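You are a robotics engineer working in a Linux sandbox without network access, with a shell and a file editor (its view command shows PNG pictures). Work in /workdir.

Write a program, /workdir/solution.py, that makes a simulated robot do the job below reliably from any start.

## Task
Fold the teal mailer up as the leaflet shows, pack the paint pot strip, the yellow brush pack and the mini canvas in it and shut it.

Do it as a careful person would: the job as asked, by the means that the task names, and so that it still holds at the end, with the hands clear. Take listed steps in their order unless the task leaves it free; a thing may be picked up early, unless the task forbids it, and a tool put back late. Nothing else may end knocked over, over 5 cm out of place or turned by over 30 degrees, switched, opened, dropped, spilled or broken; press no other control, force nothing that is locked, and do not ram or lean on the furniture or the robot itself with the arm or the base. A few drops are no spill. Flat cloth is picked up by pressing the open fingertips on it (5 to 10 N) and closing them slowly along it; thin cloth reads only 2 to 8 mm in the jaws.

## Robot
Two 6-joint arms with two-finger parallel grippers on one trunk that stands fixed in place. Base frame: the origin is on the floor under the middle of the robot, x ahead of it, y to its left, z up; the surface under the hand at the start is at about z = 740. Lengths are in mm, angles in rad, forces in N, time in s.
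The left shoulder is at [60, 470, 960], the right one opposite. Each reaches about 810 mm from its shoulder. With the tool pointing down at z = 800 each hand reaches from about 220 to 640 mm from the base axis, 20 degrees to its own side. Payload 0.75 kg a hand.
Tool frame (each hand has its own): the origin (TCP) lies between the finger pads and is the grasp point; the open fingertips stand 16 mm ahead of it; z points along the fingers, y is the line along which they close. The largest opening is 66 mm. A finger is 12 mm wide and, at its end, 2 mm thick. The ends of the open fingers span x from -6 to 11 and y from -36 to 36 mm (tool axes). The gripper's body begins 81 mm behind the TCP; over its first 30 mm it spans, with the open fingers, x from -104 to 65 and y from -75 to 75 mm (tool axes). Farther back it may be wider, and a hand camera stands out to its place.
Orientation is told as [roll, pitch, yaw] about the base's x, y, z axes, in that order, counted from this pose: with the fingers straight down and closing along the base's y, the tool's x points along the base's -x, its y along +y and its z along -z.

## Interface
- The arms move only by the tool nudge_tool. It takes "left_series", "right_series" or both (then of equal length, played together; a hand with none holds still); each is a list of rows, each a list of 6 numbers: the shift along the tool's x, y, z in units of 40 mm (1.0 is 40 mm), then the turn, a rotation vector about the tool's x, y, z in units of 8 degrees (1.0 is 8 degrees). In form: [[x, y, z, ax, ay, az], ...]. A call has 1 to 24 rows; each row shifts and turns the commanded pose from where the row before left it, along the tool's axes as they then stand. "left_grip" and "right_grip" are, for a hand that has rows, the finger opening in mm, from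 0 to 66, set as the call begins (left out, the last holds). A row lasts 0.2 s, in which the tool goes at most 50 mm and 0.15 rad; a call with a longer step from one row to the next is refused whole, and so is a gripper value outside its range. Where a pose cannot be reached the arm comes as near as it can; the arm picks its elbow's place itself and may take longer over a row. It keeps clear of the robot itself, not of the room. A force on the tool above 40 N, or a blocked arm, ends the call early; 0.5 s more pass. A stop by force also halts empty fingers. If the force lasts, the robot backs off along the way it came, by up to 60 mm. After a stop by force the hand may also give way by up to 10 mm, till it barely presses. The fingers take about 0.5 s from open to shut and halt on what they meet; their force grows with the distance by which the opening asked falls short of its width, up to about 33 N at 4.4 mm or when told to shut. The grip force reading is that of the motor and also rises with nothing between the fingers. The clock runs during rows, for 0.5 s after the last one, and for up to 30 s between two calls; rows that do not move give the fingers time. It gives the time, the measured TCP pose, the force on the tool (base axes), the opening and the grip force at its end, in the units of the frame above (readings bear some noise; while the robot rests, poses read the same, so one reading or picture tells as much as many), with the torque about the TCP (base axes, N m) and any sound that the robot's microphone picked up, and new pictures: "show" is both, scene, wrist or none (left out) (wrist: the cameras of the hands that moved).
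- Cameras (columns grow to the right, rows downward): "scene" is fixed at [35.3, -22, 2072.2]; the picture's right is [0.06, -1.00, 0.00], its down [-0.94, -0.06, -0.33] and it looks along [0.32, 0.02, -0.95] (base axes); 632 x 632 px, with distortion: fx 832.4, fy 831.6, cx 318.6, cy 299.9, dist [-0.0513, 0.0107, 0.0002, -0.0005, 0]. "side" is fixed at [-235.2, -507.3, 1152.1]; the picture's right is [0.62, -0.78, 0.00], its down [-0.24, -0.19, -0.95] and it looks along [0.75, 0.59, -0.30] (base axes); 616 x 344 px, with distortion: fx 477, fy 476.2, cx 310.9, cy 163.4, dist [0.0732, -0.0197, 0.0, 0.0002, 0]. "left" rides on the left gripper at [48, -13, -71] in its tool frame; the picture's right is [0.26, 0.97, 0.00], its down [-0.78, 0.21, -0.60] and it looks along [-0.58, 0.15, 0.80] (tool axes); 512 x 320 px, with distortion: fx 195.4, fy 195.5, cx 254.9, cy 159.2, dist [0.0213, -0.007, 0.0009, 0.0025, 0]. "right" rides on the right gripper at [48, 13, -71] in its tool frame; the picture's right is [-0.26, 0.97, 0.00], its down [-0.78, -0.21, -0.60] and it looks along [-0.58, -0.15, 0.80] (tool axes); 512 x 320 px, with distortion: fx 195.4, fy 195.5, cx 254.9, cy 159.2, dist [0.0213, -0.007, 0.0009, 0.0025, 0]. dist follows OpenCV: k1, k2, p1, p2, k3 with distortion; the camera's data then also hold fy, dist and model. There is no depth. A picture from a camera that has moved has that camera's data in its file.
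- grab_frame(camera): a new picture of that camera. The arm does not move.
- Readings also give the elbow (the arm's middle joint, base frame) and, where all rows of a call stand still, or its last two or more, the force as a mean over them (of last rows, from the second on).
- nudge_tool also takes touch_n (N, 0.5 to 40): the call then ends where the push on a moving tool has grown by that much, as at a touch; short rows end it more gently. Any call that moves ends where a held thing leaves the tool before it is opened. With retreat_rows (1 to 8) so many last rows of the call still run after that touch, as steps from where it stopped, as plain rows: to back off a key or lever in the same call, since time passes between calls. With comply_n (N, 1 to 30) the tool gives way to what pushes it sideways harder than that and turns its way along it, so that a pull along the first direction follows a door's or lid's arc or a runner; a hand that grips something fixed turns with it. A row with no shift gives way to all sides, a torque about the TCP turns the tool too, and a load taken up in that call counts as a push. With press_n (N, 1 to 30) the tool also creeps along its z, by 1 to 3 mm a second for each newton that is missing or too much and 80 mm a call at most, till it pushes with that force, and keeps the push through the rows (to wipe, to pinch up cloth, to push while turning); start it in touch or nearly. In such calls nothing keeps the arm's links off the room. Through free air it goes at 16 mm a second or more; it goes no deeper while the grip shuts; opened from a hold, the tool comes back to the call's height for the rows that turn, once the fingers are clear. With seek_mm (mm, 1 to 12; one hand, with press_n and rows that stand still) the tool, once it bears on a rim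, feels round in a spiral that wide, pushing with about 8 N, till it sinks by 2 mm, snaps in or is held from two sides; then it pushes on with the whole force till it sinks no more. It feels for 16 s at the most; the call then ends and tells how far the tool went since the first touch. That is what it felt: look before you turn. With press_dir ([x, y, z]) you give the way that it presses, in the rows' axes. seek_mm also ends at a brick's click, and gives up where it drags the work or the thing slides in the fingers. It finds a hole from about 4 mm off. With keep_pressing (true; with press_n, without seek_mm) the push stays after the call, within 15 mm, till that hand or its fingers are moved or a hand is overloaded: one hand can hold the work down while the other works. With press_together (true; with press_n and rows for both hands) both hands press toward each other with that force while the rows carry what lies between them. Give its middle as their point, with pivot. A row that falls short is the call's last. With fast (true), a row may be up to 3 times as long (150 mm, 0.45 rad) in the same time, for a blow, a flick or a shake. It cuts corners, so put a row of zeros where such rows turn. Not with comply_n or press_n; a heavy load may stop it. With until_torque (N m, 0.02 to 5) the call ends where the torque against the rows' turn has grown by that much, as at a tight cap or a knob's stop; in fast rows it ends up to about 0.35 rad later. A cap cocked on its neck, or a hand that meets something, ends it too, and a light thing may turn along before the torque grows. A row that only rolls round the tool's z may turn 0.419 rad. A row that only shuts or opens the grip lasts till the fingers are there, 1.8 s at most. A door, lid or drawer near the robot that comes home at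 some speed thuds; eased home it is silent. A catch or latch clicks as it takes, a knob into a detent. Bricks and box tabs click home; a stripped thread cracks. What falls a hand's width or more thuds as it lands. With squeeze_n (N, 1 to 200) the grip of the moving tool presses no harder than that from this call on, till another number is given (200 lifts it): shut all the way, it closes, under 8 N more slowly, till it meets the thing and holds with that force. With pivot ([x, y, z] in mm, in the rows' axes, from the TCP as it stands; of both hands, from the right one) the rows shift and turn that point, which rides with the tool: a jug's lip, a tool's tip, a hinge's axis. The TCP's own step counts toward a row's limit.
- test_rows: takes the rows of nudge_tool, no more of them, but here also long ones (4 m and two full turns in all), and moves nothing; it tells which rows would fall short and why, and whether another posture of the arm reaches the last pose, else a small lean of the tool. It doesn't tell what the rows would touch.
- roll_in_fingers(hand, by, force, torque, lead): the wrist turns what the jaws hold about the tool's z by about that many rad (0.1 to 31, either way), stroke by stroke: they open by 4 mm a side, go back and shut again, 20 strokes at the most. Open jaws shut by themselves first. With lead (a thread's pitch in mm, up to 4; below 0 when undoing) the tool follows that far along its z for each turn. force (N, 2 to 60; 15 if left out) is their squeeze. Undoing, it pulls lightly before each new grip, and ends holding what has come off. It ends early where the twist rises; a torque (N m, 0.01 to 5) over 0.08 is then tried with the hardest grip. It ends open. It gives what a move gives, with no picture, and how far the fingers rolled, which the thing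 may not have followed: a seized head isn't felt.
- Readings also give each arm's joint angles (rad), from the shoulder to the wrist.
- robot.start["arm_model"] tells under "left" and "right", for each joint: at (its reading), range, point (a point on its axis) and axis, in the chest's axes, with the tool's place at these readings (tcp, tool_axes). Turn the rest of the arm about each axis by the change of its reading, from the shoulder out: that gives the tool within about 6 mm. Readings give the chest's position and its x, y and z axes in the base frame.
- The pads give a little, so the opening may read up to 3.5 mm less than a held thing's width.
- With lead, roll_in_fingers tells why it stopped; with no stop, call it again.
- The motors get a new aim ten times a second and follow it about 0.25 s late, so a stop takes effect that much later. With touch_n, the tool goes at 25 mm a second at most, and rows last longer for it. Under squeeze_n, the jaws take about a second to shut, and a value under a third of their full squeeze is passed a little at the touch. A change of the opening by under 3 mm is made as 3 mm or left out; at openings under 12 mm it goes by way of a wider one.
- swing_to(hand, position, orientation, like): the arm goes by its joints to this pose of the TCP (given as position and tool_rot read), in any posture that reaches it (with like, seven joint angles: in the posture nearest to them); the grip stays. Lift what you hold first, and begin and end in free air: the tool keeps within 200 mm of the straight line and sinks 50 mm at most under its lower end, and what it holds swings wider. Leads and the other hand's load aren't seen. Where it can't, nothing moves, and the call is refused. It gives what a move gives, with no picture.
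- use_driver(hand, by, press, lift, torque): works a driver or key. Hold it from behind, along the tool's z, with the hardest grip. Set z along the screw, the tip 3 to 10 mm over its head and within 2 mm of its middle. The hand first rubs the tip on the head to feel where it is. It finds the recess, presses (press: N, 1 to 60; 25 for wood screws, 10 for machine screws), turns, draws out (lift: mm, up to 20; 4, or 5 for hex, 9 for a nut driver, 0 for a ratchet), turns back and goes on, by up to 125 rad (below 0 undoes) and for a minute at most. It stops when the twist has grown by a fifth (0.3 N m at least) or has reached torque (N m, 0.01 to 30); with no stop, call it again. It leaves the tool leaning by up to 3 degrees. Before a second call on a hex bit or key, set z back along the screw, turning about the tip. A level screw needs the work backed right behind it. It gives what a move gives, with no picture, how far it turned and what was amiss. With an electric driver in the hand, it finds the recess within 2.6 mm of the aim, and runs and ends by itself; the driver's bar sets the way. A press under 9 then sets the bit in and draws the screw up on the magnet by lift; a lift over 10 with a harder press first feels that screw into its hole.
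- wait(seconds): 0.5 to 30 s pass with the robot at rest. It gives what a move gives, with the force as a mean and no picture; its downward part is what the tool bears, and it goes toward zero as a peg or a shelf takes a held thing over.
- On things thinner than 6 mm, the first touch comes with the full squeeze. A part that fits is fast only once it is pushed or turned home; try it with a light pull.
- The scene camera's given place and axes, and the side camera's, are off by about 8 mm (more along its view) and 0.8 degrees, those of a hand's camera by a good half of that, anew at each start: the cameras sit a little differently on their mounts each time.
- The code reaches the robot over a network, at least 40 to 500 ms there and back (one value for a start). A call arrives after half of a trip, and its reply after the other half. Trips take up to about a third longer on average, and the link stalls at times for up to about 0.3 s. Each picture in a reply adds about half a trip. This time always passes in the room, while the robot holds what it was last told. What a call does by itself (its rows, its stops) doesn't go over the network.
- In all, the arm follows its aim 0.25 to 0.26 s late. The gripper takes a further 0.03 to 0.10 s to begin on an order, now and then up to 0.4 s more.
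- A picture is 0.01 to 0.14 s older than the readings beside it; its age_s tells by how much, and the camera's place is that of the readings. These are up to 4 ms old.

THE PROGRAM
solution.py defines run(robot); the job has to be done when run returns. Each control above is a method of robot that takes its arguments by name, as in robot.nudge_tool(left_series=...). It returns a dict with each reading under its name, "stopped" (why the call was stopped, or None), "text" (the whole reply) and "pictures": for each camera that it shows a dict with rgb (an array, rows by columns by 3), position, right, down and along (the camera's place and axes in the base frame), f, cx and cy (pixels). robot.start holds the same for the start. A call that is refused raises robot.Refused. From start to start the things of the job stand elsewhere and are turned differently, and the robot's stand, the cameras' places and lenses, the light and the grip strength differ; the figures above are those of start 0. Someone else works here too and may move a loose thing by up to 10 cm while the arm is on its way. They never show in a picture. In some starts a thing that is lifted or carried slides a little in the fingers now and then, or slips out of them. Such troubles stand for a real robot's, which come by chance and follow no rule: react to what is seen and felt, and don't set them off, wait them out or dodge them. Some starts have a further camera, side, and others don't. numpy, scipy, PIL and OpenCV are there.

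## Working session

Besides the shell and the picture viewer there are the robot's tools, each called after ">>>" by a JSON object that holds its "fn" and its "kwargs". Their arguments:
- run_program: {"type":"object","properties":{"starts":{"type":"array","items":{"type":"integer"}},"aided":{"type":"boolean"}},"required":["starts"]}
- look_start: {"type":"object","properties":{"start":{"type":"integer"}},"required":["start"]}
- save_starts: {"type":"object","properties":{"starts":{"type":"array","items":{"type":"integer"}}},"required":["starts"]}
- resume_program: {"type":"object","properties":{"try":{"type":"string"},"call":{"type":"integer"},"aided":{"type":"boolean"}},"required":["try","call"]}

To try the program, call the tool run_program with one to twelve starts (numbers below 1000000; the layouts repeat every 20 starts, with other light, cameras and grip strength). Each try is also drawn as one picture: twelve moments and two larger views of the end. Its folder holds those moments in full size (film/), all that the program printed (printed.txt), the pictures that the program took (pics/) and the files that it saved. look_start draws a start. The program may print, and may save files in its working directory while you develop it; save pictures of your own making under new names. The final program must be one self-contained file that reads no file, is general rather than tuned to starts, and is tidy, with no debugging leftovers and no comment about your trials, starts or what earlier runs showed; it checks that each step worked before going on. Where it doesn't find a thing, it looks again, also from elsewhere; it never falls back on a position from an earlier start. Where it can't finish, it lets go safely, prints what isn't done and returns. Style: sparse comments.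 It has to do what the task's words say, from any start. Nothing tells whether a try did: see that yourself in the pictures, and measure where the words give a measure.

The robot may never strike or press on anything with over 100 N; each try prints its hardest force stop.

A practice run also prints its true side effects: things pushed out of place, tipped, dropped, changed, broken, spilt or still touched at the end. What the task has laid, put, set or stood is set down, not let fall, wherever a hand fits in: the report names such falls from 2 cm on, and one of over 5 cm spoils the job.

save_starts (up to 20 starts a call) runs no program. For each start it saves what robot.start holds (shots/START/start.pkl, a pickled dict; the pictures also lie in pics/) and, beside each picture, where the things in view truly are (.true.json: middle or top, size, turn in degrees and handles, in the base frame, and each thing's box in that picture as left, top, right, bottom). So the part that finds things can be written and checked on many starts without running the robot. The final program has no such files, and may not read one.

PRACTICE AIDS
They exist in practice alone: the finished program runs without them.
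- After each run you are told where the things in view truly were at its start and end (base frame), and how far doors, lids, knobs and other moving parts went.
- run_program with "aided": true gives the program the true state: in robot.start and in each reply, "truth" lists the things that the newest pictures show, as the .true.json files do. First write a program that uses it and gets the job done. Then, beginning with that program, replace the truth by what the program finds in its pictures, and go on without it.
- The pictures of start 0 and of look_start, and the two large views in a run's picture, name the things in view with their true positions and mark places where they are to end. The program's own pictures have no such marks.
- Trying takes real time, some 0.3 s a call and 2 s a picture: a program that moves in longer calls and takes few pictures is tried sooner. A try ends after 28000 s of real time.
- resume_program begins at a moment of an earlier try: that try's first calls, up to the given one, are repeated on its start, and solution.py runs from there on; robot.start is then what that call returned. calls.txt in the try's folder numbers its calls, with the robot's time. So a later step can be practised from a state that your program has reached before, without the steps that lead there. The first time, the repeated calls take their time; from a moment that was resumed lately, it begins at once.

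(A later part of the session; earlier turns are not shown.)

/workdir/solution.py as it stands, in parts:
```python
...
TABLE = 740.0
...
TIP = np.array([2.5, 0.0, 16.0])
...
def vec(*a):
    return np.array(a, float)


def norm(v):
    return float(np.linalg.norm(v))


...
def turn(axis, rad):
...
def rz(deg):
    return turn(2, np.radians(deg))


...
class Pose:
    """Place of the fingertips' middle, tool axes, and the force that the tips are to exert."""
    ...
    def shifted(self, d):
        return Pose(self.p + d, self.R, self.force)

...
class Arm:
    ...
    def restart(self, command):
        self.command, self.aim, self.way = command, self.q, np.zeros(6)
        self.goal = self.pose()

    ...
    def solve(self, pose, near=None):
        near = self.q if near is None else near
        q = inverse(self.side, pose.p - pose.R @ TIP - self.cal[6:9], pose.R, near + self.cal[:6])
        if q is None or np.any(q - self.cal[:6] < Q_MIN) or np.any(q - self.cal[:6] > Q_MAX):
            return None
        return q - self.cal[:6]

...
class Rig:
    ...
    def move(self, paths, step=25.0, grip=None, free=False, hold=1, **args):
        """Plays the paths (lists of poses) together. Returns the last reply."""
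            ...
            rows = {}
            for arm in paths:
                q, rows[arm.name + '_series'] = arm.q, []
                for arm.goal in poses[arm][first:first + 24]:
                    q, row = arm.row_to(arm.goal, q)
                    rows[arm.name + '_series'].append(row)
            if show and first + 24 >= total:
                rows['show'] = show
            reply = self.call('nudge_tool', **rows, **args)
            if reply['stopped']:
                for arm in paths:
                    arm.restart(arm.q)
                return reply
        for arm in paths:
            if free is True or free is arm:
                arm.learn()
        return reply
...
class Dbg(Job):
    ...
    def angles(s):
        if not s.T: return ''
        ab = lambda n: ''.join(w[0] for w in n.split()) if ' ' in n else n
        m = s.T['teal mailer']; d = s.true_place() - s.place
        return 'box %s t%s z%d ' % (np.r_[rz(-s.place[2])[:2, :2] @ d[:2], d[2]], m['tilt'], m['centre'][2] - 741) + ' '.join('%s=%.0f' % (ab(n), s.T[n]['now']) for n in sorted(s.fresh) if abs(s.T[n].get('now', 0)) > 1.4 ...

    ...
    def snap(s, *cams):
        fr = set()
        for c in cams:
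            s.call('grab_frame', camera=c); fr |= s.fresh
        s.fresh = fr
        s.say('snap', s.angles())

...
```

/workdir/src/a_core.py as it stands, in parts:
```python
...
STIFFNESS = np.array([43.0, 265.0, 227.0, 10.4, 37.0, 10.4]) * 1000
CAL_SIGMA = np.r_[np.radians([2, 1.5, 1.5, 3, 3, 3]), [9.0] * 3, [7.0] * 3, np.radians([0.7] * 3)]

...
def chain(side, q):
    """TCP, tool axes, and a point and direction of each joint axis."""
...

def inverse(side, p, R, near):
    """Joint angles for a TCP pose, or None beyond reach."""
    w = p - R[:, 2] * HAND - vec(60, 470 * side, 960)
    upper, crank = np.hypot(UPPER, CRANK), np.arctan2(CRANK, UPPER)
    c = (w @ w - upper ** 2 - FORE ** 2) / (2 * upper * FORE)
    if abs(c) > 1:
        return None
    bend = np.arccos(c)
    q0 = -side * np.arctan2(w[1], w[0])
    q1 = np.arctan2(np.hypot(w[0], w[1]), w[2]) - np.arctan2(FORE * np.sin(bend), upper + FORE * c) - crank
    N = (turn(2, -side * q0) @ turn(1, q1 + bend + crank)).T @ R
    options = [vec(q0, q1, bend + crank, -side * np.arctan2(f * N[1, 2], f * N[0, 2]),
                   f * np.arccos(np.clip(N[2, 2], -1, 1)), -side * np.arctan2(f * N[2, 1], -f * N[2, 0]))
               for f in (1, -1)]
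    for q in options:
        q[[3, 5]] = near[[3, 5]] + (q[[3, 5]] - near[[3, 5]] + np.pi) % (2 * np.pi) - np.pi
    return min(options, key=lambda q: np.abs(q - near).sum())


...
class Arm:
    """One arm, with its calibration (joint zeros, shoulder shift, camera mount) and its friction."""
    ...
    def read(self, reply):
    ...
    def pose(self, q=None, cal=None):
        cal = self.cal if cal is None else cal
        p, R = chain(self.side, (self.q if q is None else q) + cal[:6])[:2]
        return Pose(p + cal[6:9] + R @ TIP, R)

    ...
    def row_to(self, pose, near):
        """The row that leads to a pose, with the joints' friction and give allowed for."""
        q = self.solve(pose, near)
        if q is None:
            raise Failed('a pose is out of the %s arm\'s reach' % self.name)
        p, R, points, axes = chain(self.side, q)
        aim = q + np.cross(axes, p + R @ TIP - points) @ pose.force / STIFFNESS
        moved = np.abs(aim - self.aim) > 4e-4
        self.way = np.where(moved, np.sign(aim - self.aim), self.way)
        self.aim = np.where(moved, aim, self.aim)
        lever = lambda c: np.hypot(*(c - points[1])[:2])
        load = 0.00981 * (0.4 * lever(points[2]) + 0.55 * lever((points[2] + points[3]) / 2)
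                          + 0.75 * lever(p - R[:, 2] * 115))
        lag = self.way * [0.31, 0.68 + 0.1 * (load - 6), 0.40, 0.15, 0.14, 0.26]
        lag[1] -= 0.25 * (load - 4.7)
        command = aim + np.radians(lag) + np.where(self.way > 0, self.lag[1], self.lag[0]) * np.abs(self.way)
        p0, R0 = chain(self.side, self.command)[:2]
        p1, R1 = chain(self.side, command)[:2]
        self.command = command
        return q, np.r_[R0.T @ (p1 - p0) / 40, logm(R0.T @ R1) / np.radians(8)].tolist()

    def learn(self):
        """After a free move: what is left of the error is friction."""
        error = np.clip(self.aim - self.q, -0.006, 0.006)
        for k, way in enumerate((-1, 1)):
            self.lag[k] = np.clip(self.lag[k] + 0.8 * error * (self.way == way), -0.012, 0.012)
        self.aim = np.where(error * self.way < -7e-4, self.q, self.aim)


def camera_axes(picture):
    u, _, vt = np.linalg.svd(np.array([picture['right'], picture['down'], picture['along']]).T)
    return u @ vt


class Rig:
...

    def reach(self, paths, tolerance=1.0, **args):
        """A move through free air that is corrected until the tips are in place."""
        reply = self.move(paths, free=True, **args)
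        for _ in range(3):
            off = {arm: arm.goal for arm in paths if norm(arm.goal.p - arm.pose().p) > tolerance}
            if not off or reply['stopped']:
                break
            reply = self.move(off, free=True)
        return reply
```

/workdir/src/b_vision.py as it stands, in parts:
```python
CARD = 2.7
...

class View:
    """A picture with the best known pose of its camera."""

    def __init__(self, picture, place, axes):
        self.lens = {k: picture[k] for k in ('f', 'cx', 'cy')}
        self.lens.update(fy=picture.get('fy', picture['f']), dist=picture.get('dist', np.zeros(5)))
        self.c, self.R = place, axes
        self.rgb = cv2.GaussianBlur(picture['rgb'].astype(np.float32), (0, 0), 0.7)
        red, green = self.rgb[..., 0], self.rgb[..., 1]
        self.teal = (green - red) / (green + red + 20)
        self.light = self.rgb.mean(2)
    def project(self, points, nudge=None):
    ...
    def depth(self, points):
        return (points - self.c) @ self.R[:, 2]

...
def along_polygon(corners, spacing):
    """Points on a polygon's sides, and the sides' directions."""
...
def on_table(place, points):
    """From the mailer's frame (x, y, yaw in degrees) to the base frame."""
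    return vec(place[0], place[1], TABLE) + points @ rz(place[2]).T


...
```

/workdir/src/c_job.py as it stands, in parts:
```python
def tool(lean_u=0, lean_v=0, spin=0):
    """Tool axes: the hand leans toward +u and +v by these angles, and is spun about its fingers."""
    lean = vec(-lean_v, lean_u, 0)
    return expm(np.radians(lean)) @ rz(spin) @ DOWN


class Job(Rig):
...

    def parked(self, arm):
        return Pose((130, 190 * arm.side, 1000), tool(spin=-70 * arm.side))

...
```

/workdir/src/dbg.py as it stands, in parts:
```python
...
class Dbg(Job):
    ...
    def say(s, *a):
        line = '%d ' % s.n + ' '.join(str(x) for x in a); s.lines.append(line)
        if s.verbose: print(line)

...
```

```bash
cd /workdir; python3 - <<'EOF'
s=open('src/a_core.py').read()
a=s.index("        lever = lambda c"); b=s.index("        command = aim +")
s=s[:a]+"""        load = gravity_load(R, points, axes)
        lag = SAG * load + SAG_AT_REST + self.way * (FRICTION + FRICTION_PER_LOAD * np.abs(load))
"""+s[b:]
s=s.replace("CAL_SIGMA =","""SAG, SAG_AT_REST = np.array([0, -0.16, -0.15, -0.67, -0.43, 0]), np.array([0, -0.12, -0.28, 0, 0.08, 0])
FRICTION, FRICTION_PER_LOAD = np.array([0.25, 0.23, 0.4, 0.07, 0.04, 0.25]), np.array([0, 0.08, 0, 0.27, 0.3, 0])
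CAL_SIGMA =""")
s=s.replace("def inverse(",'''def gravity_load(R, points, axes):
    """Torque of the links' weight about each joint, N m."""
    hand = 64 * R[:, 2]
    fore = hand + 1.03 * (points[3] - points[2])
    upper = fore + 1.66 * (points[2] - points[1])
    return np.sum(np.cross([upper, upper, fore, hand, hand, hand], [0, 0, -0.00981]) * axes, 1)


def inverse(''')
s=s.replace("self.lag[k] + 0.8 * error * (self.way == way), -0.012, 0.012)","self.lag[k] + error * np.where(self.way == way, 0.35, 0.15), -0.025, 0.025)")
s=s.replace("error * self.way < -7e-4","error * self.way < -2e-3").replace("def reach(self, paths, tolerance=1.0","def reach(self, paths, tolerance=1.6")
open('src/a_core.py','w').write(s)
EOF
cat > dev/hand.py <<'EOF'
def boxpts(x0,x1,y0,y1,z0,z1): return np.array([[x,y,z] for x in (x0,x1) for y in (y0,y1) for z in (z0,z1)],float)
def hand_parts(side,w):
    P=[]
    for s in (1,-1):
        P.append(np.array([[x,s*(w/2+y),z] for z,xs,ys in ((16,(-3,9),(0,2)),(-44,(-24,27),(0,23)),(-81,(-24,27),(0,26))) for x in xs for y in ys],float))
    P.append(boxpts(-24,30,-62,62,-111,-81))
    P.append(boxpts(-104,-58,-22,22,-122,-81))
    P.append(boxpts(36,65,-13*side-13,-13*side+13,-100,-70))
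    P.append(boxpts(-60,25,-25,25,-215,-111))
    return P
EOF
cat > /tmp/h.py <<'EOF'
exec(open('/workdir/src/a_core.py').read());exec(open('/workdir/src/b_vision.py').read());exec(open('/workdir/dev/hand.py').read())
import pickle
ims=[]
for st,cam in ((0,'side'),(7,'side'),(5,'side'),(10,'scene'),(0,'scene'),(9,'scene')):
    d=pickle.load(open(f'/workdir/shots/{st}/start.pkl','rb')); pic=d['pictures'][cam]; v=View(pic,pic['position'],camera_axes(pic))
    for h in ('left','right')[st%2:st%2+1]:
        a=Arm(h,d); p,R=chain(a.side,a.q)[:2]; c=v.project(p-R[:,2]*80); k=v.depth(p)/v.lens['f']; S=1.7*k
        M=np.array([[S,0,300-S*c[0]],[0,S,280-S*c[1]]]); im=cv2.warpAffine(pic['rgb'][...,::-1],M,(600,560),flags=cv2.INTER_CUBIC); im=(255*(im/255.)**.5).astype(np.uint8)
        for P in hand_parts(a.side,66):
            q=v.project(p+P@R.T)@M[:,:2].T+M[:,2]; cv2.polylines(im,[cv2.convexHull(q.astype(np.int32))],True,(0,255,255),1)
        ims.append(im)
cv2.imwrite('/workdir/tmp/m.png',np.vstack([np.hstack(ims[:3]),np.hstack(ims[3:])]))
EOF
python3 /tmp/h.py
```

```text
(no output)
```

View /workdir/tmp/m.png

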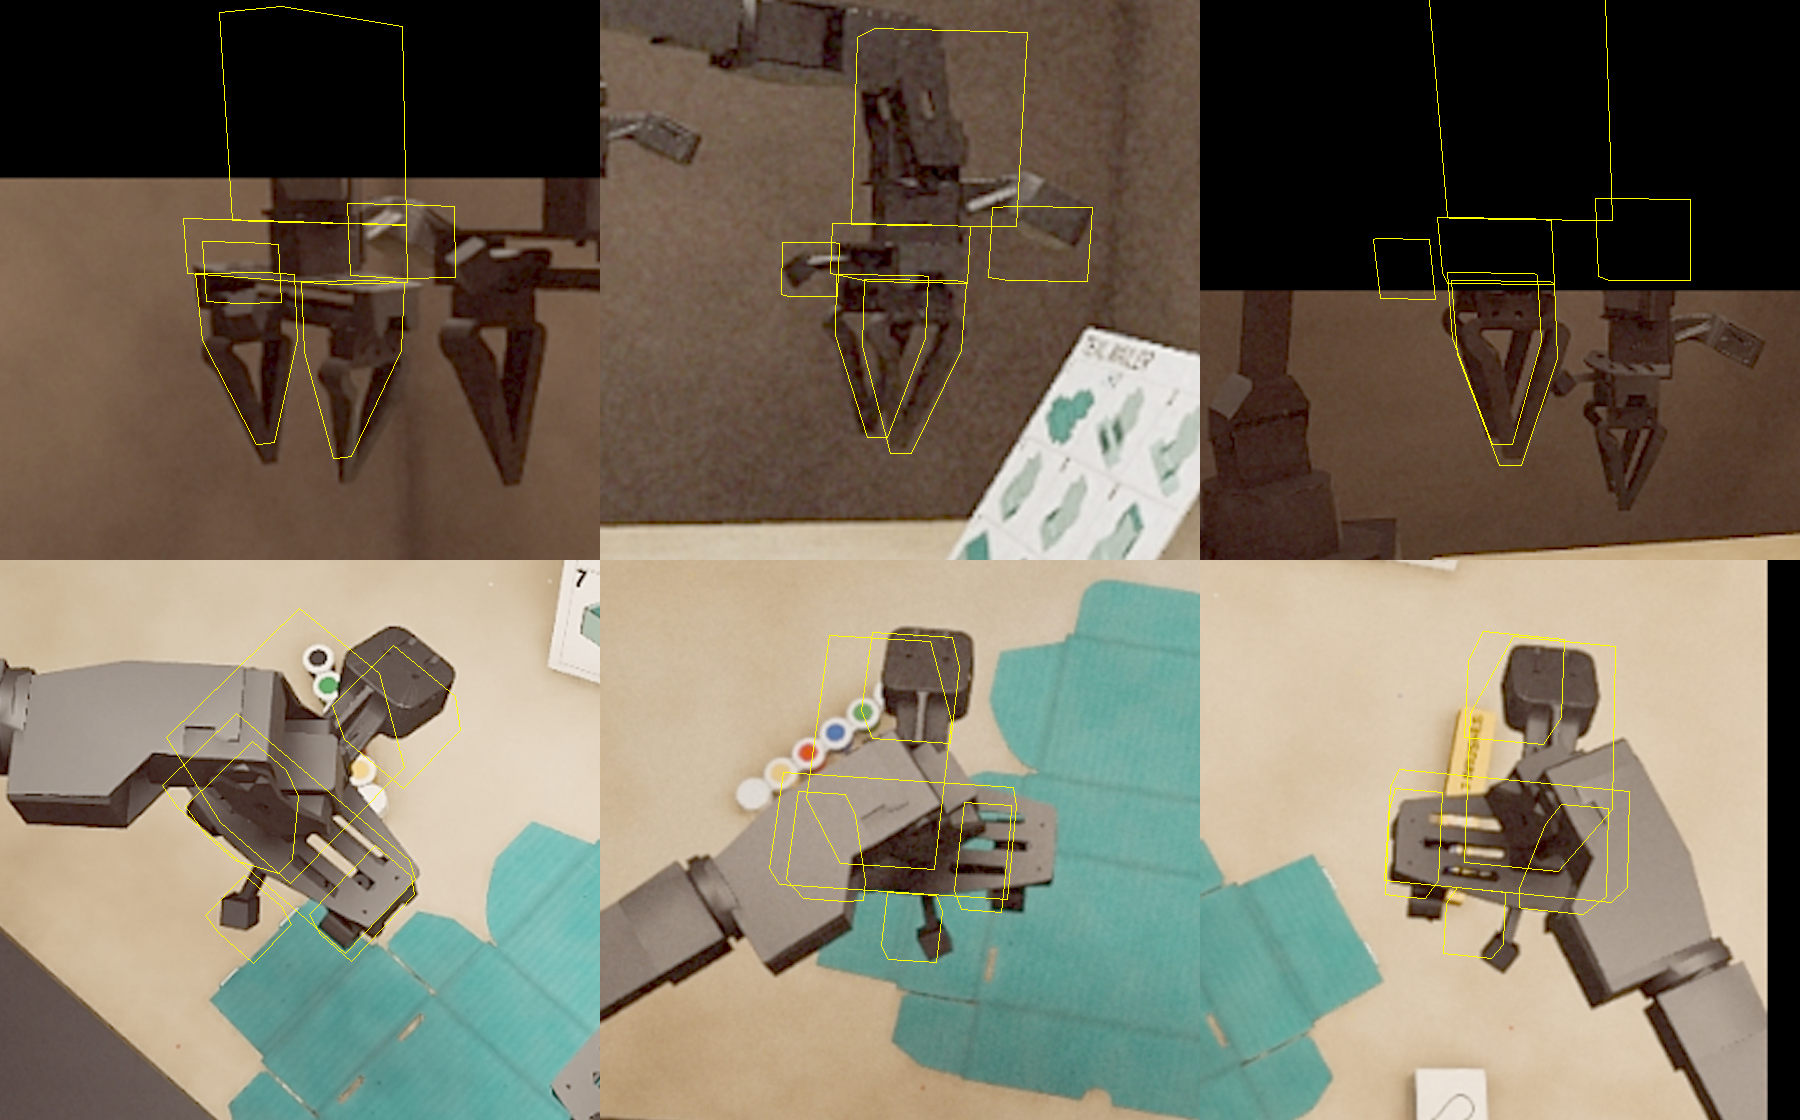

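```bash
cd /workdir; cat > dev/hand.py <<'EOF'
from scipy.spatial import ConvexHull
def boxpts(x0,x1,y0,y1,z0,z1): return np.array([[x,y,z] for x in (x0,x1) for y in (y0,y1) for z in (z0,z1)],float)
def hand_parts(side,w):
    P={}
    for s in (1,-1):
        P['f%+d'%s]=np.array([[x,s*(w/2+y),z] for z,xs,ys in ((16,(-3,9),(0,2)),(-44,(-24,27),(0,23)),(-81,(-24,27),(0,26))) for x in xs for y in ys],float)
    P['rail']=boxpts(-25,25,-75,75,-95,-78)
    P['d405']=boxpts(-106,-55,-22,22,-150,-100)
    P['mount']=boxpts(-60,0,-15,15,-150,-120)
    P['cam']=boxpts(42,65,-13*side-9,-13*side+9,-90,-68)
    P['wrist']=boxpts(-28,28,-28,28,-228,-95)
    return P
_C={}
def hand_geo(side,w):
    k=side,round(w)
    if k not in _C:
        G={}
        for n,P in hand_parts(side,round(w)).items():
            h=ConvexHull(P); E={tuple(sorted((s[i],s[(i+1)%3]))) for s in h.simplices for i in range(3)}
            G[n]=(np.concatenate([np.linspace(P[a],P[b],max(2,int(norm(P[a]-P[b])/6))) for a,b in E]),h.equations)
        _C[k]=G
    return _C[k]
def clearances(poses,widths,place=None,angles=None):
    """poses: {arm: Pose}; returns {label: distance}"""
    out={};W={}
    for a,ps in poses.items():
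        o=ps.p-ps.R@TIP; W[a]={n:(o+P@ps.R.T,E,o,ps.R) for n,(P,E) in hand_geo(a.side,widths[a]).items()}
        for n,(P,E,o,R) in W[a].items():
            L=a.name[0].upper()+'.'+n
            out[L+'/table']=P[:,2].min()-TABLE
            out[L+'/stand']=np.maximum(P[:,0]-175,P[:,2]-833).min()
            if angles is not None:
                for pn,S in panel_points(place,angles).items():
                    X=(S-o)@R; out[L+'/'+pn]=(X@E[:,:3].T+E[:,3]).max(1).min()-1.35
    if len(W)==2:
        A,B=W.values()
        for n,(P,E,o,R) in A.items():
            for m,(P2,E2,o2,R2) in B.items():
                out['L.%s/R.%s'%(n,m)]=min((((P-o2)@R2)@E2[:,:3].T+E2[:,3]).max(1).min(),(((P2-o)@R)@E[:,:3].T+E[:,3]).max(1).min())
    return out
_PP={}
def panel_points(place,angles):
    if not _PP:
        for n,p in PANELS.items():
            poly=p.outline; lo,hi=poly.min(0),poly.max(0)
            g=np.array([(u,v) for u in np.arange(lo[0],hi[0],5) for v in np.arange(lo[1],hi[1],5) if cv2.pointPolygonTest(poly.astype(np.float32),(u,v),False)>0]).reshape(-1,2)
            g=np.r_[g,along_polygon(poly,2)[0]]; _PP[n]=np.c_[g,np.full(len(g),1.35)]
    F=folded(angles)
    return {n:on_table(place,P@F[n][0].T+F[n][1]) for n,P in _PP.items()}
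EOF
python3 - <<'EOF'
s=open('/workdir/src/b_vision.py').read()
s=s.replace('''

class View:''','''
SIDES = {1: 'left', -1: 'right'}


class Panel:
    """A panel of the flat blank: u runs from the front wall to the lid, v to the left."""

    def __init__(self, parent, hinge, outward, outline):
        self.parent, self.outline = parent, np.array(outline, float)
        self.hinge, self.outward = vec(*hinge, CARD / 2), vec(*outward, 0)


def make_panels():
    whole = lambda half: half + [(u, -v) for u, v in half[::-1] if v]
    panels = {
        'base': Panel(None, (0, 0), (0, 0), whole([(-61.5, 103.2), (61.5, 103.2)])),
        'front wall': Panel('base', (-61.5, 0), (-1, 0),
                            whole([(-110, 0), (-113, 7), (-120, 10), (-120, 100), (-61.5, 100)])),
        'back wall': Panel('base', (61.5, 0), (1, 0), whole([(61.5, 100), (120.4, 100)])),
        'lid': Panel('back wall', (120.4, 0), (1, 0), whole([(120.4, 92), (240.2, 92)])),
        'tuck flap': Panel('lid', (240.2, 0), (1, 0), whole([(240.2, 88), (274, 88), (283, 85.5), (289.5, 79),
                                                             (292, 70)]))}
    ear = [(64, 100), (67, 157), (102, 157), (116, 133), (118, 100)]
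    wing = [(123, 92), (125, 100), (129, 107.5), (136, 117), (148, 127.5), (172, 141.5), (216, 141.5), (233, 92)]
    for s, side in SIDES.items():
        for name, parent, hinge, outline in (
                ('front ear', 'front wall', 100, [(-u, v) for u, v in ear]),
                ('back ear', 'back wall', 100, ear),
                ('outer wall', 'base', 103.2, [(-61.5, 103.2), (-61.5, 162.4), (61.5, 162.4), (61.5, 103.2)]),
                ('wall top', side + ' outer wall', 162.4, [(-60, 162.4), (-58, 169.1), (58, 169.1), (60, 162.4)]),
                ('inner wall', side + ' wall top', 169.1, [(-58, 169.1), (-55, 226.7), (55, 226.7), (58, 169.1)]),
                ('lid wing', 'lid', 92, wing)):
            panels[side + ' ' + name] = Panel(parent, (0, s * hinge), (0, s), [(u, s * v) for u, v in outline])
    return panels


PANELS = make_panels()


def folded(angles):
    """For each panel the turn and shift that take it from the flat blank to its folded place."""
    frames = {'base': (np.eye(3), np.zeros(3))}
    for name, panel in PANELS.items():
        if panel.parent:
            R, t = frames[panel.parent]
            E = turn(1, -panel.outward[0] * np.radians(angles.get(name, 0))) if panel.outward[0] else \\
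                turn(0, panel.outward[1] * np.radians(angles.get(name, 0)))
            frames[name] = R @ E, t + R @ (panel.hinge - E @ panel.hinge)
    return frames


class View:''',1)
open('/workdir/src/b_vision.py','w').write(s)
s=open('/workdir/src/c_job.py').read()
s=s.replace('''    def parked(self''','''    def at(self, p, R, force=(0, 0, 0)):
        """A pose that is given in the mailer's frame."""
        M = rz(self.place[2])
        return Pose(on_table(self.place, vec(*p)), M @ R, M @ vec(*force))

    def parked(self''',1)
open('/workdir/src/c_job.py','w').write(s)
EOF
cat > dev/dry.py <<'EOF'
import sys
exec(open('/workdir/solution.py').read()); exec(open('/workdir/dev/hand.py').read())
class Rb: pass
class Dry(Dbg):
    """Kinematic dry run: prints the tightest clearances and wrist angles of each move."""
    def __init__(s,place):
        rb=Rb(); rb.start=pickle.load(open('/workdir/shots/16/start.pkl','rb')); super().__init__(rb)
        s.place=vec(*place); s.fold={}; s.trace={a:[] for a in s.arms}; s.verbose=False; s.limit=12
        for a in s.arms:
            def rt(pose,near,a=a,f=a.row_to):
                q,row=f(pose,near); s.trace[a].append((pose,q)); return q,row
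            a.row_to=rt
    def calibrate(s):
        for a in s.arms: s.swing(a,s.parked(a))
    def true_place(s): return s.place
    def checkpoint(s,t): pass
    def swing(s,a,pose): a.q=a.solve(pose) if pose else a.q; a.restart(a.q)
    def rep(s,tag,*a): pass
    def call(s,name,**k):
        s.n+=1
        if name=='nudge_tool':
            line=[f for f in traceback.extract_stack() if f.name not in('call','move','reach')][-1]
            worst={};msg=''
            w0={a:a.width for a in s.arms}
            for a in s.arms: a.width=k.get(a.name+'_grip',a.width)
            N=max(map(len,s.trace.values()))
            for i in sorted(set(range(N-1,-1,-3))):
                for n,d in clearances({a:s.trace[a][i][0] if s.trace[a] else a.goal for a in s.arms},{a:a.width for a in s.arms}).items():
                    if not (n[2]=='f' and n.endswith('table') and d>-2): worst[n]=min(d,worst.get(n,1e9))
            for a in s.arms:
                if s.trace[a]:
                    Q=np.degrees([a.q]+[q for p,q in s.trace[a]]); a.q=s.trace[a][-1][1]
                    if np.abs(Q[:,4]).min()<15 or np.abs(np.diff(Q,axis=0)).max()>14 or Q[:,2].min()<32 or np.abs(Q[:,[3,5]]).max()>160: msg+=' %s J5min %.0f jump %.0f elbow %.0f J46 %.0f'%(a.name,np.abs(Q[:,4]).min(),np.abs(np.diff(Q,axis=0)).max(),Q[:,2].min(),np.abs(Q[:,[3,5]]).max())
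                s.trace[a]=[]
            bad=sorted((d,n) for n,d in worst.items() if d<s.limit)[:3]
            if bad or msg: print(s.n,line.name,line.lineno,' '.join('%s %.0f'%(n,d) for d,n in bad),msg)
        return {'stopped':None,'text':'','pictures':{}}
if __name__=='__main__':
    for pl in eval(sys.argv[1]) if len(sys.argv)>1 else [(350,-20,-3)]:
        j=Dry(pl)
        try: experiment(j); print('done',pl,j.n)
        except Failed as e: print(j.n,e,[(f.name,f.lineno) for f in traceback.extract_tb(e.__traceback__)][1:])
EOF
cat > dev/x3.py <<'EOF'
def lift(j, a, hinge, out, L, upto, lean=35, w=24, F=5):
    """hinge: point on the hinge line (mailer frame, z mid card); out: unit outward."""
    hinge, out = vec(*hinge), vec(*out, 0); up = vec(0, 0, 1)
    spin = 0 if abs(out[1]) > .5 else -90 * a.side
    R = tool(lean * out[0], lean * out[1], spin)
    y = R[:, 1] * np.sign(R[:, 1] @ out); off = -y * w / 2
    edge = lambda th, r=L: hinge + r * (out * np.cos(np.radians(th)) + up * np.sin(np.radians(th)))
    rad = lambda th: -(out * np.cos(np.radians(th)) + up * np.sin(np.radians(th)))
    e = edge(0) * [1, 1, 0] + off + up * 1.2
    j.move({a: j.at(e + out * 8 + up * 70, R)}, grip={a: w}, free=True)
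    j.reach({a: j.at(e + out * 8 + up * 8, R)}, show='wrist'); j.rep('near', a)
    j.move({a: j.at(e + out * 7, R, (0, 0, -2))}, step=3); j.rep('down', a)
    j.move({a: j.at(e, R, rad(0) * F - up * 1)}, step=2); j.rep('in', a)
    for t0, t1 in ((0, 20), (20, 45), (45, upto)):
        j.move({a: [j.at(edge(t) + off, R, rad(t) * F) for t in np.linspace(t0, t1, 6)[1:]]}, step=5); j.rep('arc %d' % t1, a)
    j.move({a: j.at(edge(upto, L + 15) + off, R)}, step=5); j.rep('off', a)
    j.move({a: j.at(edge(upto, L + 20) + off + out * 50 + up * 10, R)}, free=True, show='wrist'); j.rep('away', a)


def push(j, a, hinge, out, r, t0, tops, lean0=35, lean1=0):
    hinge, out = vec(*hinge), vec(*out, 0); up = vec(0, 0, 1)
    spin = 0 if abs(out[1]) > .5 else -90 * a.side
    def P(th, r=r):
        c, s = np.cos(np.radians(th)), np.sin(np.radians(th)); lean = np.interp(th, [70, 130], [lean0, lean1])
        return j.at(hinge + r * (out * c + up * s) + 3.5 * (out * s - up * c), tool(lean * out[0], lean * out[1], spin))
    j.move({a: [P(t0, r + 40), P(t0)]}, grip={a: 0}, free=True); j.rep('under', a)
    th = t0
    for top in tops:
        j.move({a: [P(t) for t in np.arange(th + 10, top + 1, 10)]}, step=8, show='wrist'); j.rep('push %d' % top, a)
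        th = max(20, top - 90)
        j.move({a: [P(t) for t in np.arange(top - 10, th - 1, -10)]}, step=8, show='wrist'); j.rep('back %d' % th, a)
    j.move({a: [P(th, r + 40), P(th, r + 40).shifted((0, 0, 80))]}, free=True)


def experiment(j):
    L, R = j.arms
    for a in j.arms: j.swing(a, j.parked(a))
    j.calibrate(); j.true_place(); j.checkpoint('cal')
    Rh = tool(-5, -30, 60)
    j.move({R: j.at((88, 10, 120), Rh)}, grip={R: 0}, free=True)
    j.reach({R: j.at((88, 10, 14), Rh)}); j.rep('near', R)
    j.move({R: j.at((88, 10, 5), Rh, (0, 0, -10))}, step=3); j.rep('hold', R)
    lift(j, L, (85, 100, 1.35), (0, 1), 57, 70)
    push(j, L, (85, 100, 1.35), (0, 1), 44, 12, [90, 110, 130, 150, 170])
    j.snap('scene'); j.call('wait', seconds=20); j.rep('wait')
    j.move({R: j.at((88, 10, 120), Rh)}, step=10)
    j.move({L: j.parked(L)}, free=True); j.snap('scene'); j.place = j.true_place()
    Rh = tool(15, -25, 130)
    j.move({R: j.at((20, -40, 120), Rh)}, free=True)
    j.reach({R: j.at((20, -40, 14), Rh)}); j.rep('near', R)
    j.move({R: j.at((20, -40, 5), Rh, (0, 0, -14))}, step=3); j.rep('hold', R)
    j.checkpoint('ear')
    j.move({L: j.at((-110, 120, 200), tool(-10, 0, -90))}, free=True)
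    lift(j, L, (-61.5, 50, 1.35), (-1, 0), 58.5, 70, lean=20, w=20, F=7)
    push(j, L, (-61.5, 50, 1.35), (-1, 0), 46, 12, [90, 110, 130, 150], lean0=20)
    j.snap('scene')
EOF
dev/mk x3; python3 dev/dry.py
```

```text
16 push 690 L.rail/R.d405 -2 
17 push 692 L.rail/R.d405 8 
18 push 690 L.rail/R.d405 -11 L.wrist/R.d405 4 L.rail/R.mount 6 
19 push 692 L.rail/R.d405 -11 L.rail/R.mount 8 L.wrist/R.d405 11 
20 push 690 L.rail/R.d405 -11 L.wrist/R.d405 -4 L.rail/R.wrist -0 
21 push 692 L.rail/R.d405 -11 L.wrist/R.d405 -2 L.rail/R.rail 6 
22 push 690 L.rail/R.d405 -11 L.rail/R.rail -8 L.wrist/R.d405 -8 
23 push 692 L.rail/R.d405 -11 L.wrist/R.d405 -2 L.rail/R.rail 6 
35 lift 672 L.rail/stand -18 L.f-1/stand -6 L.cam/stand 7 
36 lift 673 L.rail/stand -26 L.f-1/stand -8 L.cam/stand 5 
37 lift 674 L.rail/stand -26 L.f-1/stand -5 L.wrist/stand 6 
38 lift 676 L.rail/stand -13 L.f-1/stand 3 
39 lift 676 L.rail/stand -1 L.f-1/stand 9 
43 push 687 L.rail/stand -23 L.f-1/stand -16 L.cam/stand -6 
44 push 690 L.rail/stand -11 
45 push 692 L.rail/stand -17 
46 push 690 L.rail/stand -13 L.d405/R.d405 9 
47 push 692 L.rail/stand -17 
48 push 690 L.d405/R.d405 -14 L.rail/stand -9 
49 push 692 L.d405/R.d405 -7 L.rail/stand -2 
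50 push 690 L.d405/R.d405 -20 L.mount/R.d405 2 L.rail/stand 4 
51 push 692 L.d405/R.d405 -21 L.mount/R.d405 5 L.rail/stand 9 
done (350, -20, -3) 53
```

```bash
cd /workdir; python3 - <<'EOF'
s=open('dev/x3.py').read()
a=s.index("    Rh = tool(15, -25, 130)")
s=s[:a]+"    j.checkpoint('ear')\n"
s=s.replace("Rh = tool(-5, -30, 60)","Rh = tool(-5, -35, 15)").replace("(88, 10,","(88, -25,")
open('dev/x3.py','w').write(s)
EOF
dev/mk x3; python3 dev/dry.py
```

```text
18 push 690 L.rail/R.rail 11 
20 push 690 L.rail/R.rail 2 
21 push 692 L.rail/R.rail 6 
22 push 690 L.rail/R.rail 0 
23 push 692 L.rail/R.rail 6 
done (350, -20, -3) 29
```

>>> {"fn": "run_program", "kwargs": {"starts": [16], "aided": true}}

```text
start 16: the program ran to its end; ended at 179 s after 56 calls; force stops 0; side effects: none; picture: runs/009_start16/film.png
truly, at the start (base frame, mm): teal mailer middle [350.0, -20.0, 741.0], turned -93.0 degrees; paint pot strip middle [442.0, 382.0, 749.0], turned 10.0 degrees; teal mailer inside top [354.0, -20.0, 743.0], turned -93.0 degrees; yellow brush pack middle [593.0, -249.0, 748.0], turned 50.0 degrees; mini canvas middle [454.0, -358.0, 748.0], turned 92.0 degrees; teal mailer left wall top middle [360.0, 146.0, 741.0], turned to 0.0 degrees (shut 90.0, open 0.0); teal mailer left inner wall middle [362.0, 178.0, 741.0], turned to 0.0 degrees (shut 90.0, open 0.0); teal mailer left outer wall middle [358.0, 113.0, 741.0], turned to 0.0 degrees (shut 90.0, open 0.0); teal mailer left back ear middle [447.0, 102.0, 741.0], turned to 0.0 degrees (shut 90.0, open 0.0); teal mailer left front ear middle [268.0, 112.0, 741.0], turned to -0.0 degrees (shut 90.0, open 0.0); teal mailer left lid wing middle [538.0, 83.0, 741.0], turned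 to 0.0 degrees (shut 90.0, open 0.0); teal mailer back wall middle [441.0, -25.0, 741.0], turned to -0.0 degrees (shut 90.0, open 0.0); teal mailer right wall top middle [341.0, -185.0, 741.0], turned to 0.0 degrees (shut 90.0, open 0.0); teal mailer right inner wall middle [339.0, -218.0, 741.0], turned to 0.0 degrees (shut 90.0, open 0.0); teal mailer right outer wall middle [343.0, -153.0, 741.0], turned to 0.0 degrees (shut 90.0, open 0.0); teal mailer right back ear middle [433.0, -152.0, 741.0], turned to 0.0 degrees (shut 90.0, open 0.0)
truly, at the end (base frame, mm): teal mailer middle [350.0, -23.0, 742.0], turned -94.0 degrees; paint pot strip middle [442.0, 382.0, 749.0], turned 10.0 degrees; teal mailer inside top [354.0, -23.0, 743.0], turned -94.0 degrees; yellow brush pack middle [593.0, -249.0, 748.0], turned 50.0 degrees; mini canvas middle [454.0, -358.0, 748.0], turned 92.0 degrees; teal mailer back wall middle [441.0, -29.0, 741.0], turned to 0.0 degrees (shut 90.0, open 0.0); teal mailer lid middle [530.0, -35.0, 742.0], turned to 0.0 degrees (shut 90.0, open 0.0); teal mailer right back ear middle [431.0, -156.0, 742.0], turned to 0.1 degrees (shut 90.0, open 0.0); teal mailer right lid wing middle [524.0, -148.0, 742.0], turned to 0.1 degrees (shut 90.0, open 0.0); teal mailer right outer wall middle [341.0, -156.0, 742.0], turned to 0.2 degrees (shut 90.0, open 0.0); teal mailer left back ear middle [448.0, 98.0, 742.0], turned to 0.1 degrees (shut 90.0, open 0.0); teal mailer right wall top middle [339.0, -188.0, 742.0], turned to -0.0 degrees (shut 90.0, open 0.0); teal mailer left lid wing middle [539.0, 79.0, 742.0], turned to 0.1 degrees (shut 90.0, open 0.0); teal mailer tuck flap middle [616.0, -40.0, 742.0], turned to -0.0 degrees (shut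 90.0, open 0.0); teal mailer front wall middle [259.0, -17.0, 742.0], turned to -0.0 degrees (shut 90.0, open 0.0); teal mailer left outer wall middle [359.0, 110.0, 742.0], turned to 0.0 degrees (shut 90.0, open 0.0)
truly, parts that move: teal mailer left wall top turns from 90 (shut) to 0 (open) degrees: 0 at the start, 0 to 0 on the way, 0 at the end; teal mailer left inner wall turns from 90 (shut) to 0 (open) degrees: 0 at the start, 0 to 0 on the way, -0 at the end; teal mailer left outer wall turns from 90 (shut) to 0 (open) degrees: 0 at the start, 0 to 0 on the way, 0 at the end; teal mailer left back ear turns from 90 (shut) to 0 (open) degrees: 0 at the start, 0 to 15.5 on the way, 0.1 at the end; teal mailer left front ear turns from 90 (shut) to 0 (open) degrees: -0 at the start, -0 to -0 on the way, -0 at the end; teal mailer left lid wing turns from 90 (shut) to 0 (open) degrees: 0 at the start, 0 to 0.1 on the way, 0.1 at the end; teal mailer back wall turns from 90 (shut) to 0 (open) degrees: -0 at the start, -0 to 0.1 on the way, 0 at the end; teal mailer right wall top turns from 90 (shut) to 0 (open) degrees: 0 at the start, 0 to 0 on the way, -0 at the end
24 checkpoint cal
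26 near R [ 87.4 -26.2  13.8] e[-0.6 -1.2 -0.2] F[-3 -4  2] w0 | box [-0.2 -0.1  0. ] t0 z0 
27 hold R [ 86.7 -28.2   5.9] e[-1.3 -3.2  0.9] F[-7 -5 20] w0 | box [-0.2 -0.1  0. ] t0 z1 
32 near L [ 86.1 156.7  15.4] e[ 1.1  1.5 -0.7] F[-3  3  1] w24 | box [0.  0.1 0. ] t0 z1 
33 down L [ 84.3 155.6  10.2] e[-0.7  1.4  2.1] F[-9  7 11] w24 | box [0.  0.1 0. ] t0 z1 
34 in L [ 85.  145.8  11.3] e[ 0.  -1.4  3.2] F[-5 16  8] w26 | box [ 0.3 -0.  -0. ] t0 z1 
35 arc 20 L [ 85.3 144.   26.4] e[ 0.3  0.2 -1.4] F[-2 11 -1] w26 | box [ 0.5 -0.   0.2] t0 z1 lbe=16
36 arc 45 L [ 71.3 115.1  47.1] e[-13.7 -15.3  -1.4] F[ 0  2 -3] w24 | box [ 0.5  0.1 -0.1] t0 z1 
37 arc 70 L [ 75.8 106.2  54.8] e[-9.2 -3.4 -7. ] F[-3  3  0] w24 | box [ 0.5  0.1 -0.1] t0 z1 
38 off L [ 82.9 114.9  75.2] e[-2.1  0.1 -0.7] F[ 4 -3 -3] w24 | box [ 0.5  0.1 -0.1] t0 z1 
39 away L [ 85.2 165.1  90. ] e[ 0.2 -1.4 -0.6] F[ 5 -3 -2] w24 | box [ 0.5  0.1 -0.1] t0 z1 
40 under L [ 82.7 142.3   8.6] e[-2.3 -1.5  1.5] F[-4  2  2] w0 | box [ 0.6  0.  -0. ] t0 z1 
41 push 90 L [ 85.  108.7  45.3] e[ 0.  -0.9  0.9] F[-5  4  1] w0 | box [ 0.6  0.1 -0.1] t0 z1 
42 back 20 L [ 83.2 143.2  12.1] e[-1.8  0.6 -1. ] F[-2  0  1] w0 | box [ 0.7  0.1 -0.1] t0 z1 
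43 push 110 L [83.9 87.3 44.2] e[-1.1 -0.9  0.4] F[-5  5  1] w0 | box [ 0.7  0.1 -0.1] t0 z1 
44 back 20 L [ 83.4 143.3  11.8] e[-1.6  0.8 -1.3] F[0 0 2] w0 | box [ 0.8  0.1 -0. ] t0 z1 
45 push 130 L [83.6 74.4 36.4] e[-1.4 -0.  -0.9] F[-7  7  2] w0 | box [ 0.8  0.1 -0. ] t0 z1 
46 back 40 L [ 84.5 137.   27.1] e[-0.5  1.   0.1] F[ 2 -1  1] w0 | box [ 0.9  0.2 -0.1] t0 z1 
47 push 150 L [84.5 63.5 25.9] e[-0.5 -0.2 -0.4] F[-7  7  1] w0 | box [ 0.9  0.2 -0.1] t0 z1 
48 back 60 L [ 83.3 125.3  37.7] e[-1.7  0.2 -0. ] F[ 5 -2 -3] w0 | box [ 0.9  0.3 -0. ] t0 z1 
49 push 170 L [89.9 58.9 19.7] e[4.9 1.7 7.2] F[-8 14  9] w0 | box [ 2.  -0.4 -0.1] t0 z1 
50 back 80 L [ 85.4 111.8  43.1] e[ 0.4  0.7 -1. ] F[ 6 -4 -3] w0 | box [ 2.3 -0.4 -0.1] t0 z1 
52 snap box [ 2.4 -0.3 -0.2] t0 z1 
53 wait box [ 2.4 -0.2 -0.2] t0 z1 
56 snap box [-0.3 -3.  -0.5] t0 z1 
56 checkpoint ear
```

```bash
cd /workdir; sed -i 's/STIFFNESS = np.array(.*/STIFFNESS = np.array([120.0, 265.0, 230.0, 100.0, 120.0, 40.0]) * 1000/' src/a_core.py
cat > dev/x4.py <<'EOF'
def lift(j, a, name, hinge, out, L, stops, lean=35, w=24, F=5, step=5, follow=0):
    hinge, out = vec(*hinge), vec(*out, 0); up = vec(0, 0, 1)
    spin = 0 if abs(out[1]) > .5 else -90 * a.side
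    Rt = lambda th: tool((lean - follow * th) * out[0], (lean - follow * th) * out[1], spin)
    off = lambda th: -Rt(th)[:, 1] * np.sign(Rt(th)[:, 1] @ out) * w / 2
    R = Rt(0)
    rad = lambda th: -(out * np.cos(np.radians(th)) + up * np.sin(np.radians(th)))
    edge = lambda th, r=L: hinge - r * rad(th)
    e = edge(0) + off(0)
    j.move({a: j.at(e + out * 8 + up * 50, R)}, grip={a: w}, free=True)
    j.reach({a: j.at(e + out * 8 + up * 8, R)}, show='wrist')
    j.move({a: j.at(e + out * 7 + up, R, (0, 0, -2))}, step=3)
    j.move({a: j.at(e + up, R, rad(0) * F - up * 1)}, step=2); j.rep('in lean %d F %d' % (lean, F), a)
    d = rz(-j.place[2]) @ (a.pose().p - j.at(e, R).p)
    t0 = 0; o = []
    for t1 in stops:
        j.move({a: [j.at(edge(t) + off(t) + d, Rt(t), rad(t) * F) for t in np.linspace(t0, t1, max(1, int((t1 - t0) / step)) + 1)[1:]]}, step=30, hold=0)
        p = rz(-j.place[2]) @ (a.pose().p - vec(*j.place[:2], TABLE)) - d - off(t1) - hinge
        o.append('%d: tip %.1f r %.1f flap %.1f' % (t1, np.degrees(np.arctan2(p[2], p @ out)), np.hypot(p[2], p @ out), j.T[name]['now'])); t0 = t1
        if j.T[name]['now'] < t1 - 12: break
    j.say(' | '.join(o))
    j.move({a: j.at(edge(t1, L + 15) + off(t1), Rt(t1))}, step=5)
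    j.move({a: j.at(edge(t1, L + 20) + off(t1) + out * 30 + up * 10, R)}, free=True); j.rep('away')


def experiment(j):
    L, R = j.arms
    Rh = tool(-5, -35, 15)
    j.move({R: j.at((88, -25, 120), Rh)}, grip={R: 0}, free=True)
    j.reach({R: j.at((88, -25, 14), Rh)})
    j.move({R: j.at((88, -25, 5), Rh, (0, 0, -14))}, step=3); j.rep('hold', R)
    j.move({L: j.at((85, 165, 150), tool(0, 30, 0))}, free=True)
    for lean, F in ((35, 5), (15, 5), (50, 5), (35, 10), (0, 5), (35, 2.5)):
        lift(j, L, 'left back ear', (85, 100, 1.35), (0, 1), 57, [5, 10, 15, 15, 15, 15, 20, 25], lean=lean, F=F)
        if j.T['left back ear']['now'] > 1:
            j.move({L: [j.at((85, 135, 60), tool(0, 20, 0)), j.at((85, 135, 6), tool(0, 20, 0), (0, 0, -5)), j.at((85, 135, 60), tool(0, 20, 0))]}, grip={L: 0}); j.rep('flattened')
    lift(j, L, 'left back ear', (85, 100, 1.35), (0, 1), 57, [70], lean=35, F=5)
    j.checkpoint('ear')
EOF
dev/mk x4 runs/009_start16/state_cal.txt
```

```text
(no output)
```

>>> {"fn": "resume_program", "kwargs": {"try": "009_start16", "call": 24, "aided": true}}

```text
start 16: the program ran to its end; ended at 221 s after 99 calls; force stops 0; side effects: kit box back is still touched; picture: runs/010_start16/film.png
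truly, at the start (base frame, mm): teal mailer middle [350.0, -20.0, 741.0], turned -93.0 degrees; paint pot strip middle [442.0, 382.0, 749.0], turned 10.0 degrees; teal mailer inside top [354.0, -20.0, 743.0], turned -93.0 degrees; yellow brush pack middle [593.0, -249.0, 748.0], turned 50.0 degrees; mini canvas middle [454.0, -358.0, 748.0], turned 92.0 degrees; teal mailer left wall top middle [360.0, 146.0, 741.0], turned to 0.0 degrees (shut 90.0, open 0.0); teal mailer left inner wall middle [362.0, 178.0, 741.0], turned to 0.0 degrees (shut 90.0, open 0.0); teal mailer left outer wall middle [358.0, 113.0, 741.0], turned to 0.0 degrees (shut 90.0, open 0.0); teal mailer left back ear middle [447.0, 102.0, 741.0], turned to 0.0 degrees (shut 90.0, open 0.0); teal mailer left front ear middle [268.0, 112.0, 741.0], turned to -0.0 degrees (shut 90.0, open 0.0); teal mailer left lid wing middle [538.0, 83.0, 741.0], turned to 0.0 degrees (shut 90.0, open 0.0); teal mailer back wall middle [441.0, -25.0, 741.0], turned to -0.0 degrees (shut 90.0, open 0.0); teal mailer right wall top middle [341.0, -185.0, 741.0], turned to 0.0 degrees (shut 90.0, open 0.0); teal mailer right inner wall middle [339.0, -218.0, 741.0], turned to 0.0 degrees (shut 90.0, open 0.0); teal mailer right outer wall middle [343.0, -153.0, 741.0], turned to 0.0 degrees (shut 90.0, open 0.0); teal mailer right back ear middle [433.0, -152.0, 741.0], turned to 0.0 degrees (shut 90.0, open 0.0)
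truly, at the end (base frame, mm): teal mailer middle [351.0, -19.0, 742.0], turned -93.0 degrees; paint pot strip middle [442.0, 382.0, 749.0], turned 10.0 degrees; teal mailer inside top [355.0, -19.0, 743.0], turned -93.0 degrees; yellow brush pack middle [593.0, -249.0, 748.0], turned 50.0 degrees; mini canvas middle [454.0, -358.0, 748.0], turned 92.0 degrees; teal mailer back wall middle [442.0, -24.0, 741.0], turned to 0.0 degrees (shut 90.0, open 0.0); teal mailer left back ear middle [448.0, 98.0, 758.0], turned to 36.0 degrees (shut 90.0, open 0.0); teal mailer right back ear middle [433.0, -151.0, 742.0], turned to 0.1 degrees (shut 90.0, open 0.0); teal mailer lid middle [531.0, -30.0, 741.0], turned to 0.0 degrees (shut 90.0, open 0.0); teal mailer right lid wing middle [526.0, -143.0, 742.0], turned to 0.1 degrees (shut 90.0, open 0.0); teal mailer right outer wall middle [344.0, -152.0, 742.0], turned to 0.0 degrees (shut 90.0, open 0.0); teal mailer left wall top middle [361.0, 147.0, 742.0], turned to -0.0 degrees (shut 90.0, open 0.0); teal mailer left outer wall middle [359.0, 114.0, 742.0], turned to 0.0 degrees (shut 90.0, open 0.0); teal mailer left inner wall middle [363.0, 179.0, 742.0], turned to -0.0 degrees (shut 90.0, open 0.0); teal mailer left lid wing middle [539.0, 84.0, 742.0], turned to 0.1 degrees (shut 90.0, open 0.0); teal mailer right wall top middle [342.0, -185.0, 742.0], turned to -0.0 degrees (shut 90.0, open 0.0)
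truly, parts that move: teal mailer left wall top turns from 90 (shut) to 0 (open) degrees: 0 at the start, 0 to 0 on the way, -0 at the end; teal mailer left inner wall turns from 90 (shut) to 0 (open) degrees: 0 at the start, 0 to 0 on the way, -0 at the end; teal mailer left outer wall turns from 90 (shut) to 0 (open) degrees: 0 at the start, 0 to 0 on the way, 0 at the end; teal mailer left back ear turns from 90 (shut) to 0 (open) degrees: 0 at the start, 0 to 74.5 on the way, 36 at the end; teal mailer left front ear turns from 90 (shut) to 0 (open) degrees: -0 at the start, -0 to -0 on the way, -0 at the end; teal mailer left lid wing turns from 90 (shut) to 0 (open) degrees: 0 at the start, 0 to 0.1 on the way, 0.1 at the end; teal mailer back wall turns from 90 (shut) to 0 (open) degrees: -0 at the start, -0 to -0 on the way, 0 at the end; teal mailer right wall top turns from 90 (shut) to 0 (open) degrees: 0 at the start, 0 to 0 on the way, -0 at the end
 | 10: tip 13.2 r 50.5 flap 0.4 | 15: tip 17.4 r 51.2 flap 0.4
37 away box [0.1 0.2 0. ] t0 z1 
43 in lean 15 F 5 L [ 84.1 145.3   5.9] e[-0.9 -0.1  0.5] F[-6  7  4] w25 | box [0.2 0.3 0. ] t0 z1 
51 5: tip 4.1 r 57.0 flap 4.2 | 10: tip 8.6 r 56.9 flap 8.7 | 15: tip 12.7 r 56.8 flap 12.6 | 15: tip 13.2 r 56.8 flap 13.0 | 15: tip 13.4 r 56.7 flap 13.3 | 15: tip 13.6 r 56.7 flap 13.6 | 20: tip 17.4 r 57.0 flap 17.5 | 25: tip 21.0 r 57.2 flap 21.0
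53 away box [0.5 1.  0.2] t0 z1 lbe=4
54 flattened box [0.5 1.  0.2] t0 z1 lbe=4
58 in lean 50 F 5 L [ 89.6 152.2  12.9] e[4.6 2.9 1.4] F[-1  3  2] w24 | box [0.5 1.  0.2] t0 z1 lbe=4
66 5: tip 4.9 r 50.7 flap 9.6 | 10: tip 11.0 r 51.6 flap 13.9 | 15: tip 14.0 r 52.2 flap 16.1 | 15: tip 14.6 r 52.1 flap 16.6 | 15: tip 14.5 r 52.3 flap 16.8 | 15: tip 14.7 r 52.3 flap 16.9 | 20: tip 17.7 r 52.5 flap 19.7 | 25: tip 22.8 r 52.5 flap 24.3
68 away box [0.5 1.  0.2] t0 z1 lbe=6
69 flattened box [0.5 1.  0.2] t0 z1 lbe=6
73 in lean 35 F 10 L [ 80.5 136.7  12.8] e[ -4.5 -10.4   3.6] F[-4  4  2] w24 | box [0.5 1.  0.2] t0 z1 lbe=15
81 5: tip 10.3 r 50.0 flap 27.8 | 10: tip 14.5 r 47.9 flap 33.1 | 15: tip 18.6 r 47.5 flap 36.2 | 15: tip 19.0 r 47.4 flap 36.7 | 15: tip 19.6 r 47.5 flap 37.1 | 15: tip 20.1 r 47.3 flap 37.5 | 20: tip 23.4 r 47.3 flap 40.0 | 25: tip 27.6 r 47.6 flap 42.9
83 away box [0.5 1.  0.2] t0 z1 lbe=20
84 flattened box [0.5 1.  0.2] t0 z1 lbe=10
89 in lean 0 F 5 L [ 85.7 144.3   5.3] e[ 0.7 -0.7  3. ] F[-5  9  4] w25 | box [ 0.5  1.  -0.1] t0 z1 
97 5: tip 5.1 r 56.5 flap 5.3 | 10: tip 9.7 r 56.6 flap 9.7 | 15: tip 15.4 r 56.6 flap 15.4 | 15: tip 16.9 r 56.4 flap 17.1 | 15: tip 17.3 r 56.3 flap 17.4 | 15: tip 17.7 r 56.4 flap 17.7 | 20: tip 20.1 r 56.8 flap 20.0 | 25: tip 24.5 r 56.5 flap 24.5
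99 away box [0.5 1.  0.2] t0 z1 lbe=13
100 flattened box [0.5 1.  0.2] t0 z1 lbe=8
104 in lean 35 F 2 L [ 88.3 152.1  10.3] e[3.3 5.  1.1] F[-4  7  7] w24 | box [0.5 1.  0.2] t0 z1 lbe=8
112 5: tip 6.8 r 52.2 flap 8.7 | 10: tip 11.7 r 53.6 flap 11.5 | 15: tip 17.1 r 54.4 flap 11.5 | 15: tip 17.4 r 54.3 flap 11.5 | 15: tip 17.9 r 54.5 flap 11.5 | 15: tip 18.3 r 54.4 flap 11.5 | 20: tip 21.4 r 54.5 flap 11.5 | 25: tip 25.7 r 54.2 flap 11.5
114 away box [0.5 1.  0.2] t0 z1 lbe=11
115 flattened box [0.5 1.  0.2] t0 z1 lbe=8
120 in lean 35 F 5 L [ 83.6 142.1  10.4] e[-1.4 -5.1  1.2] F[-3  4  2] w24 | box [0.5 1.  0.2] t0 z1 lbe=10
121 70: tip 66.5 r 49.9 flap 74.5
123 away box [0.5 1.  0.2] t0 z1 lbe=36
123 checkpoint ear
```

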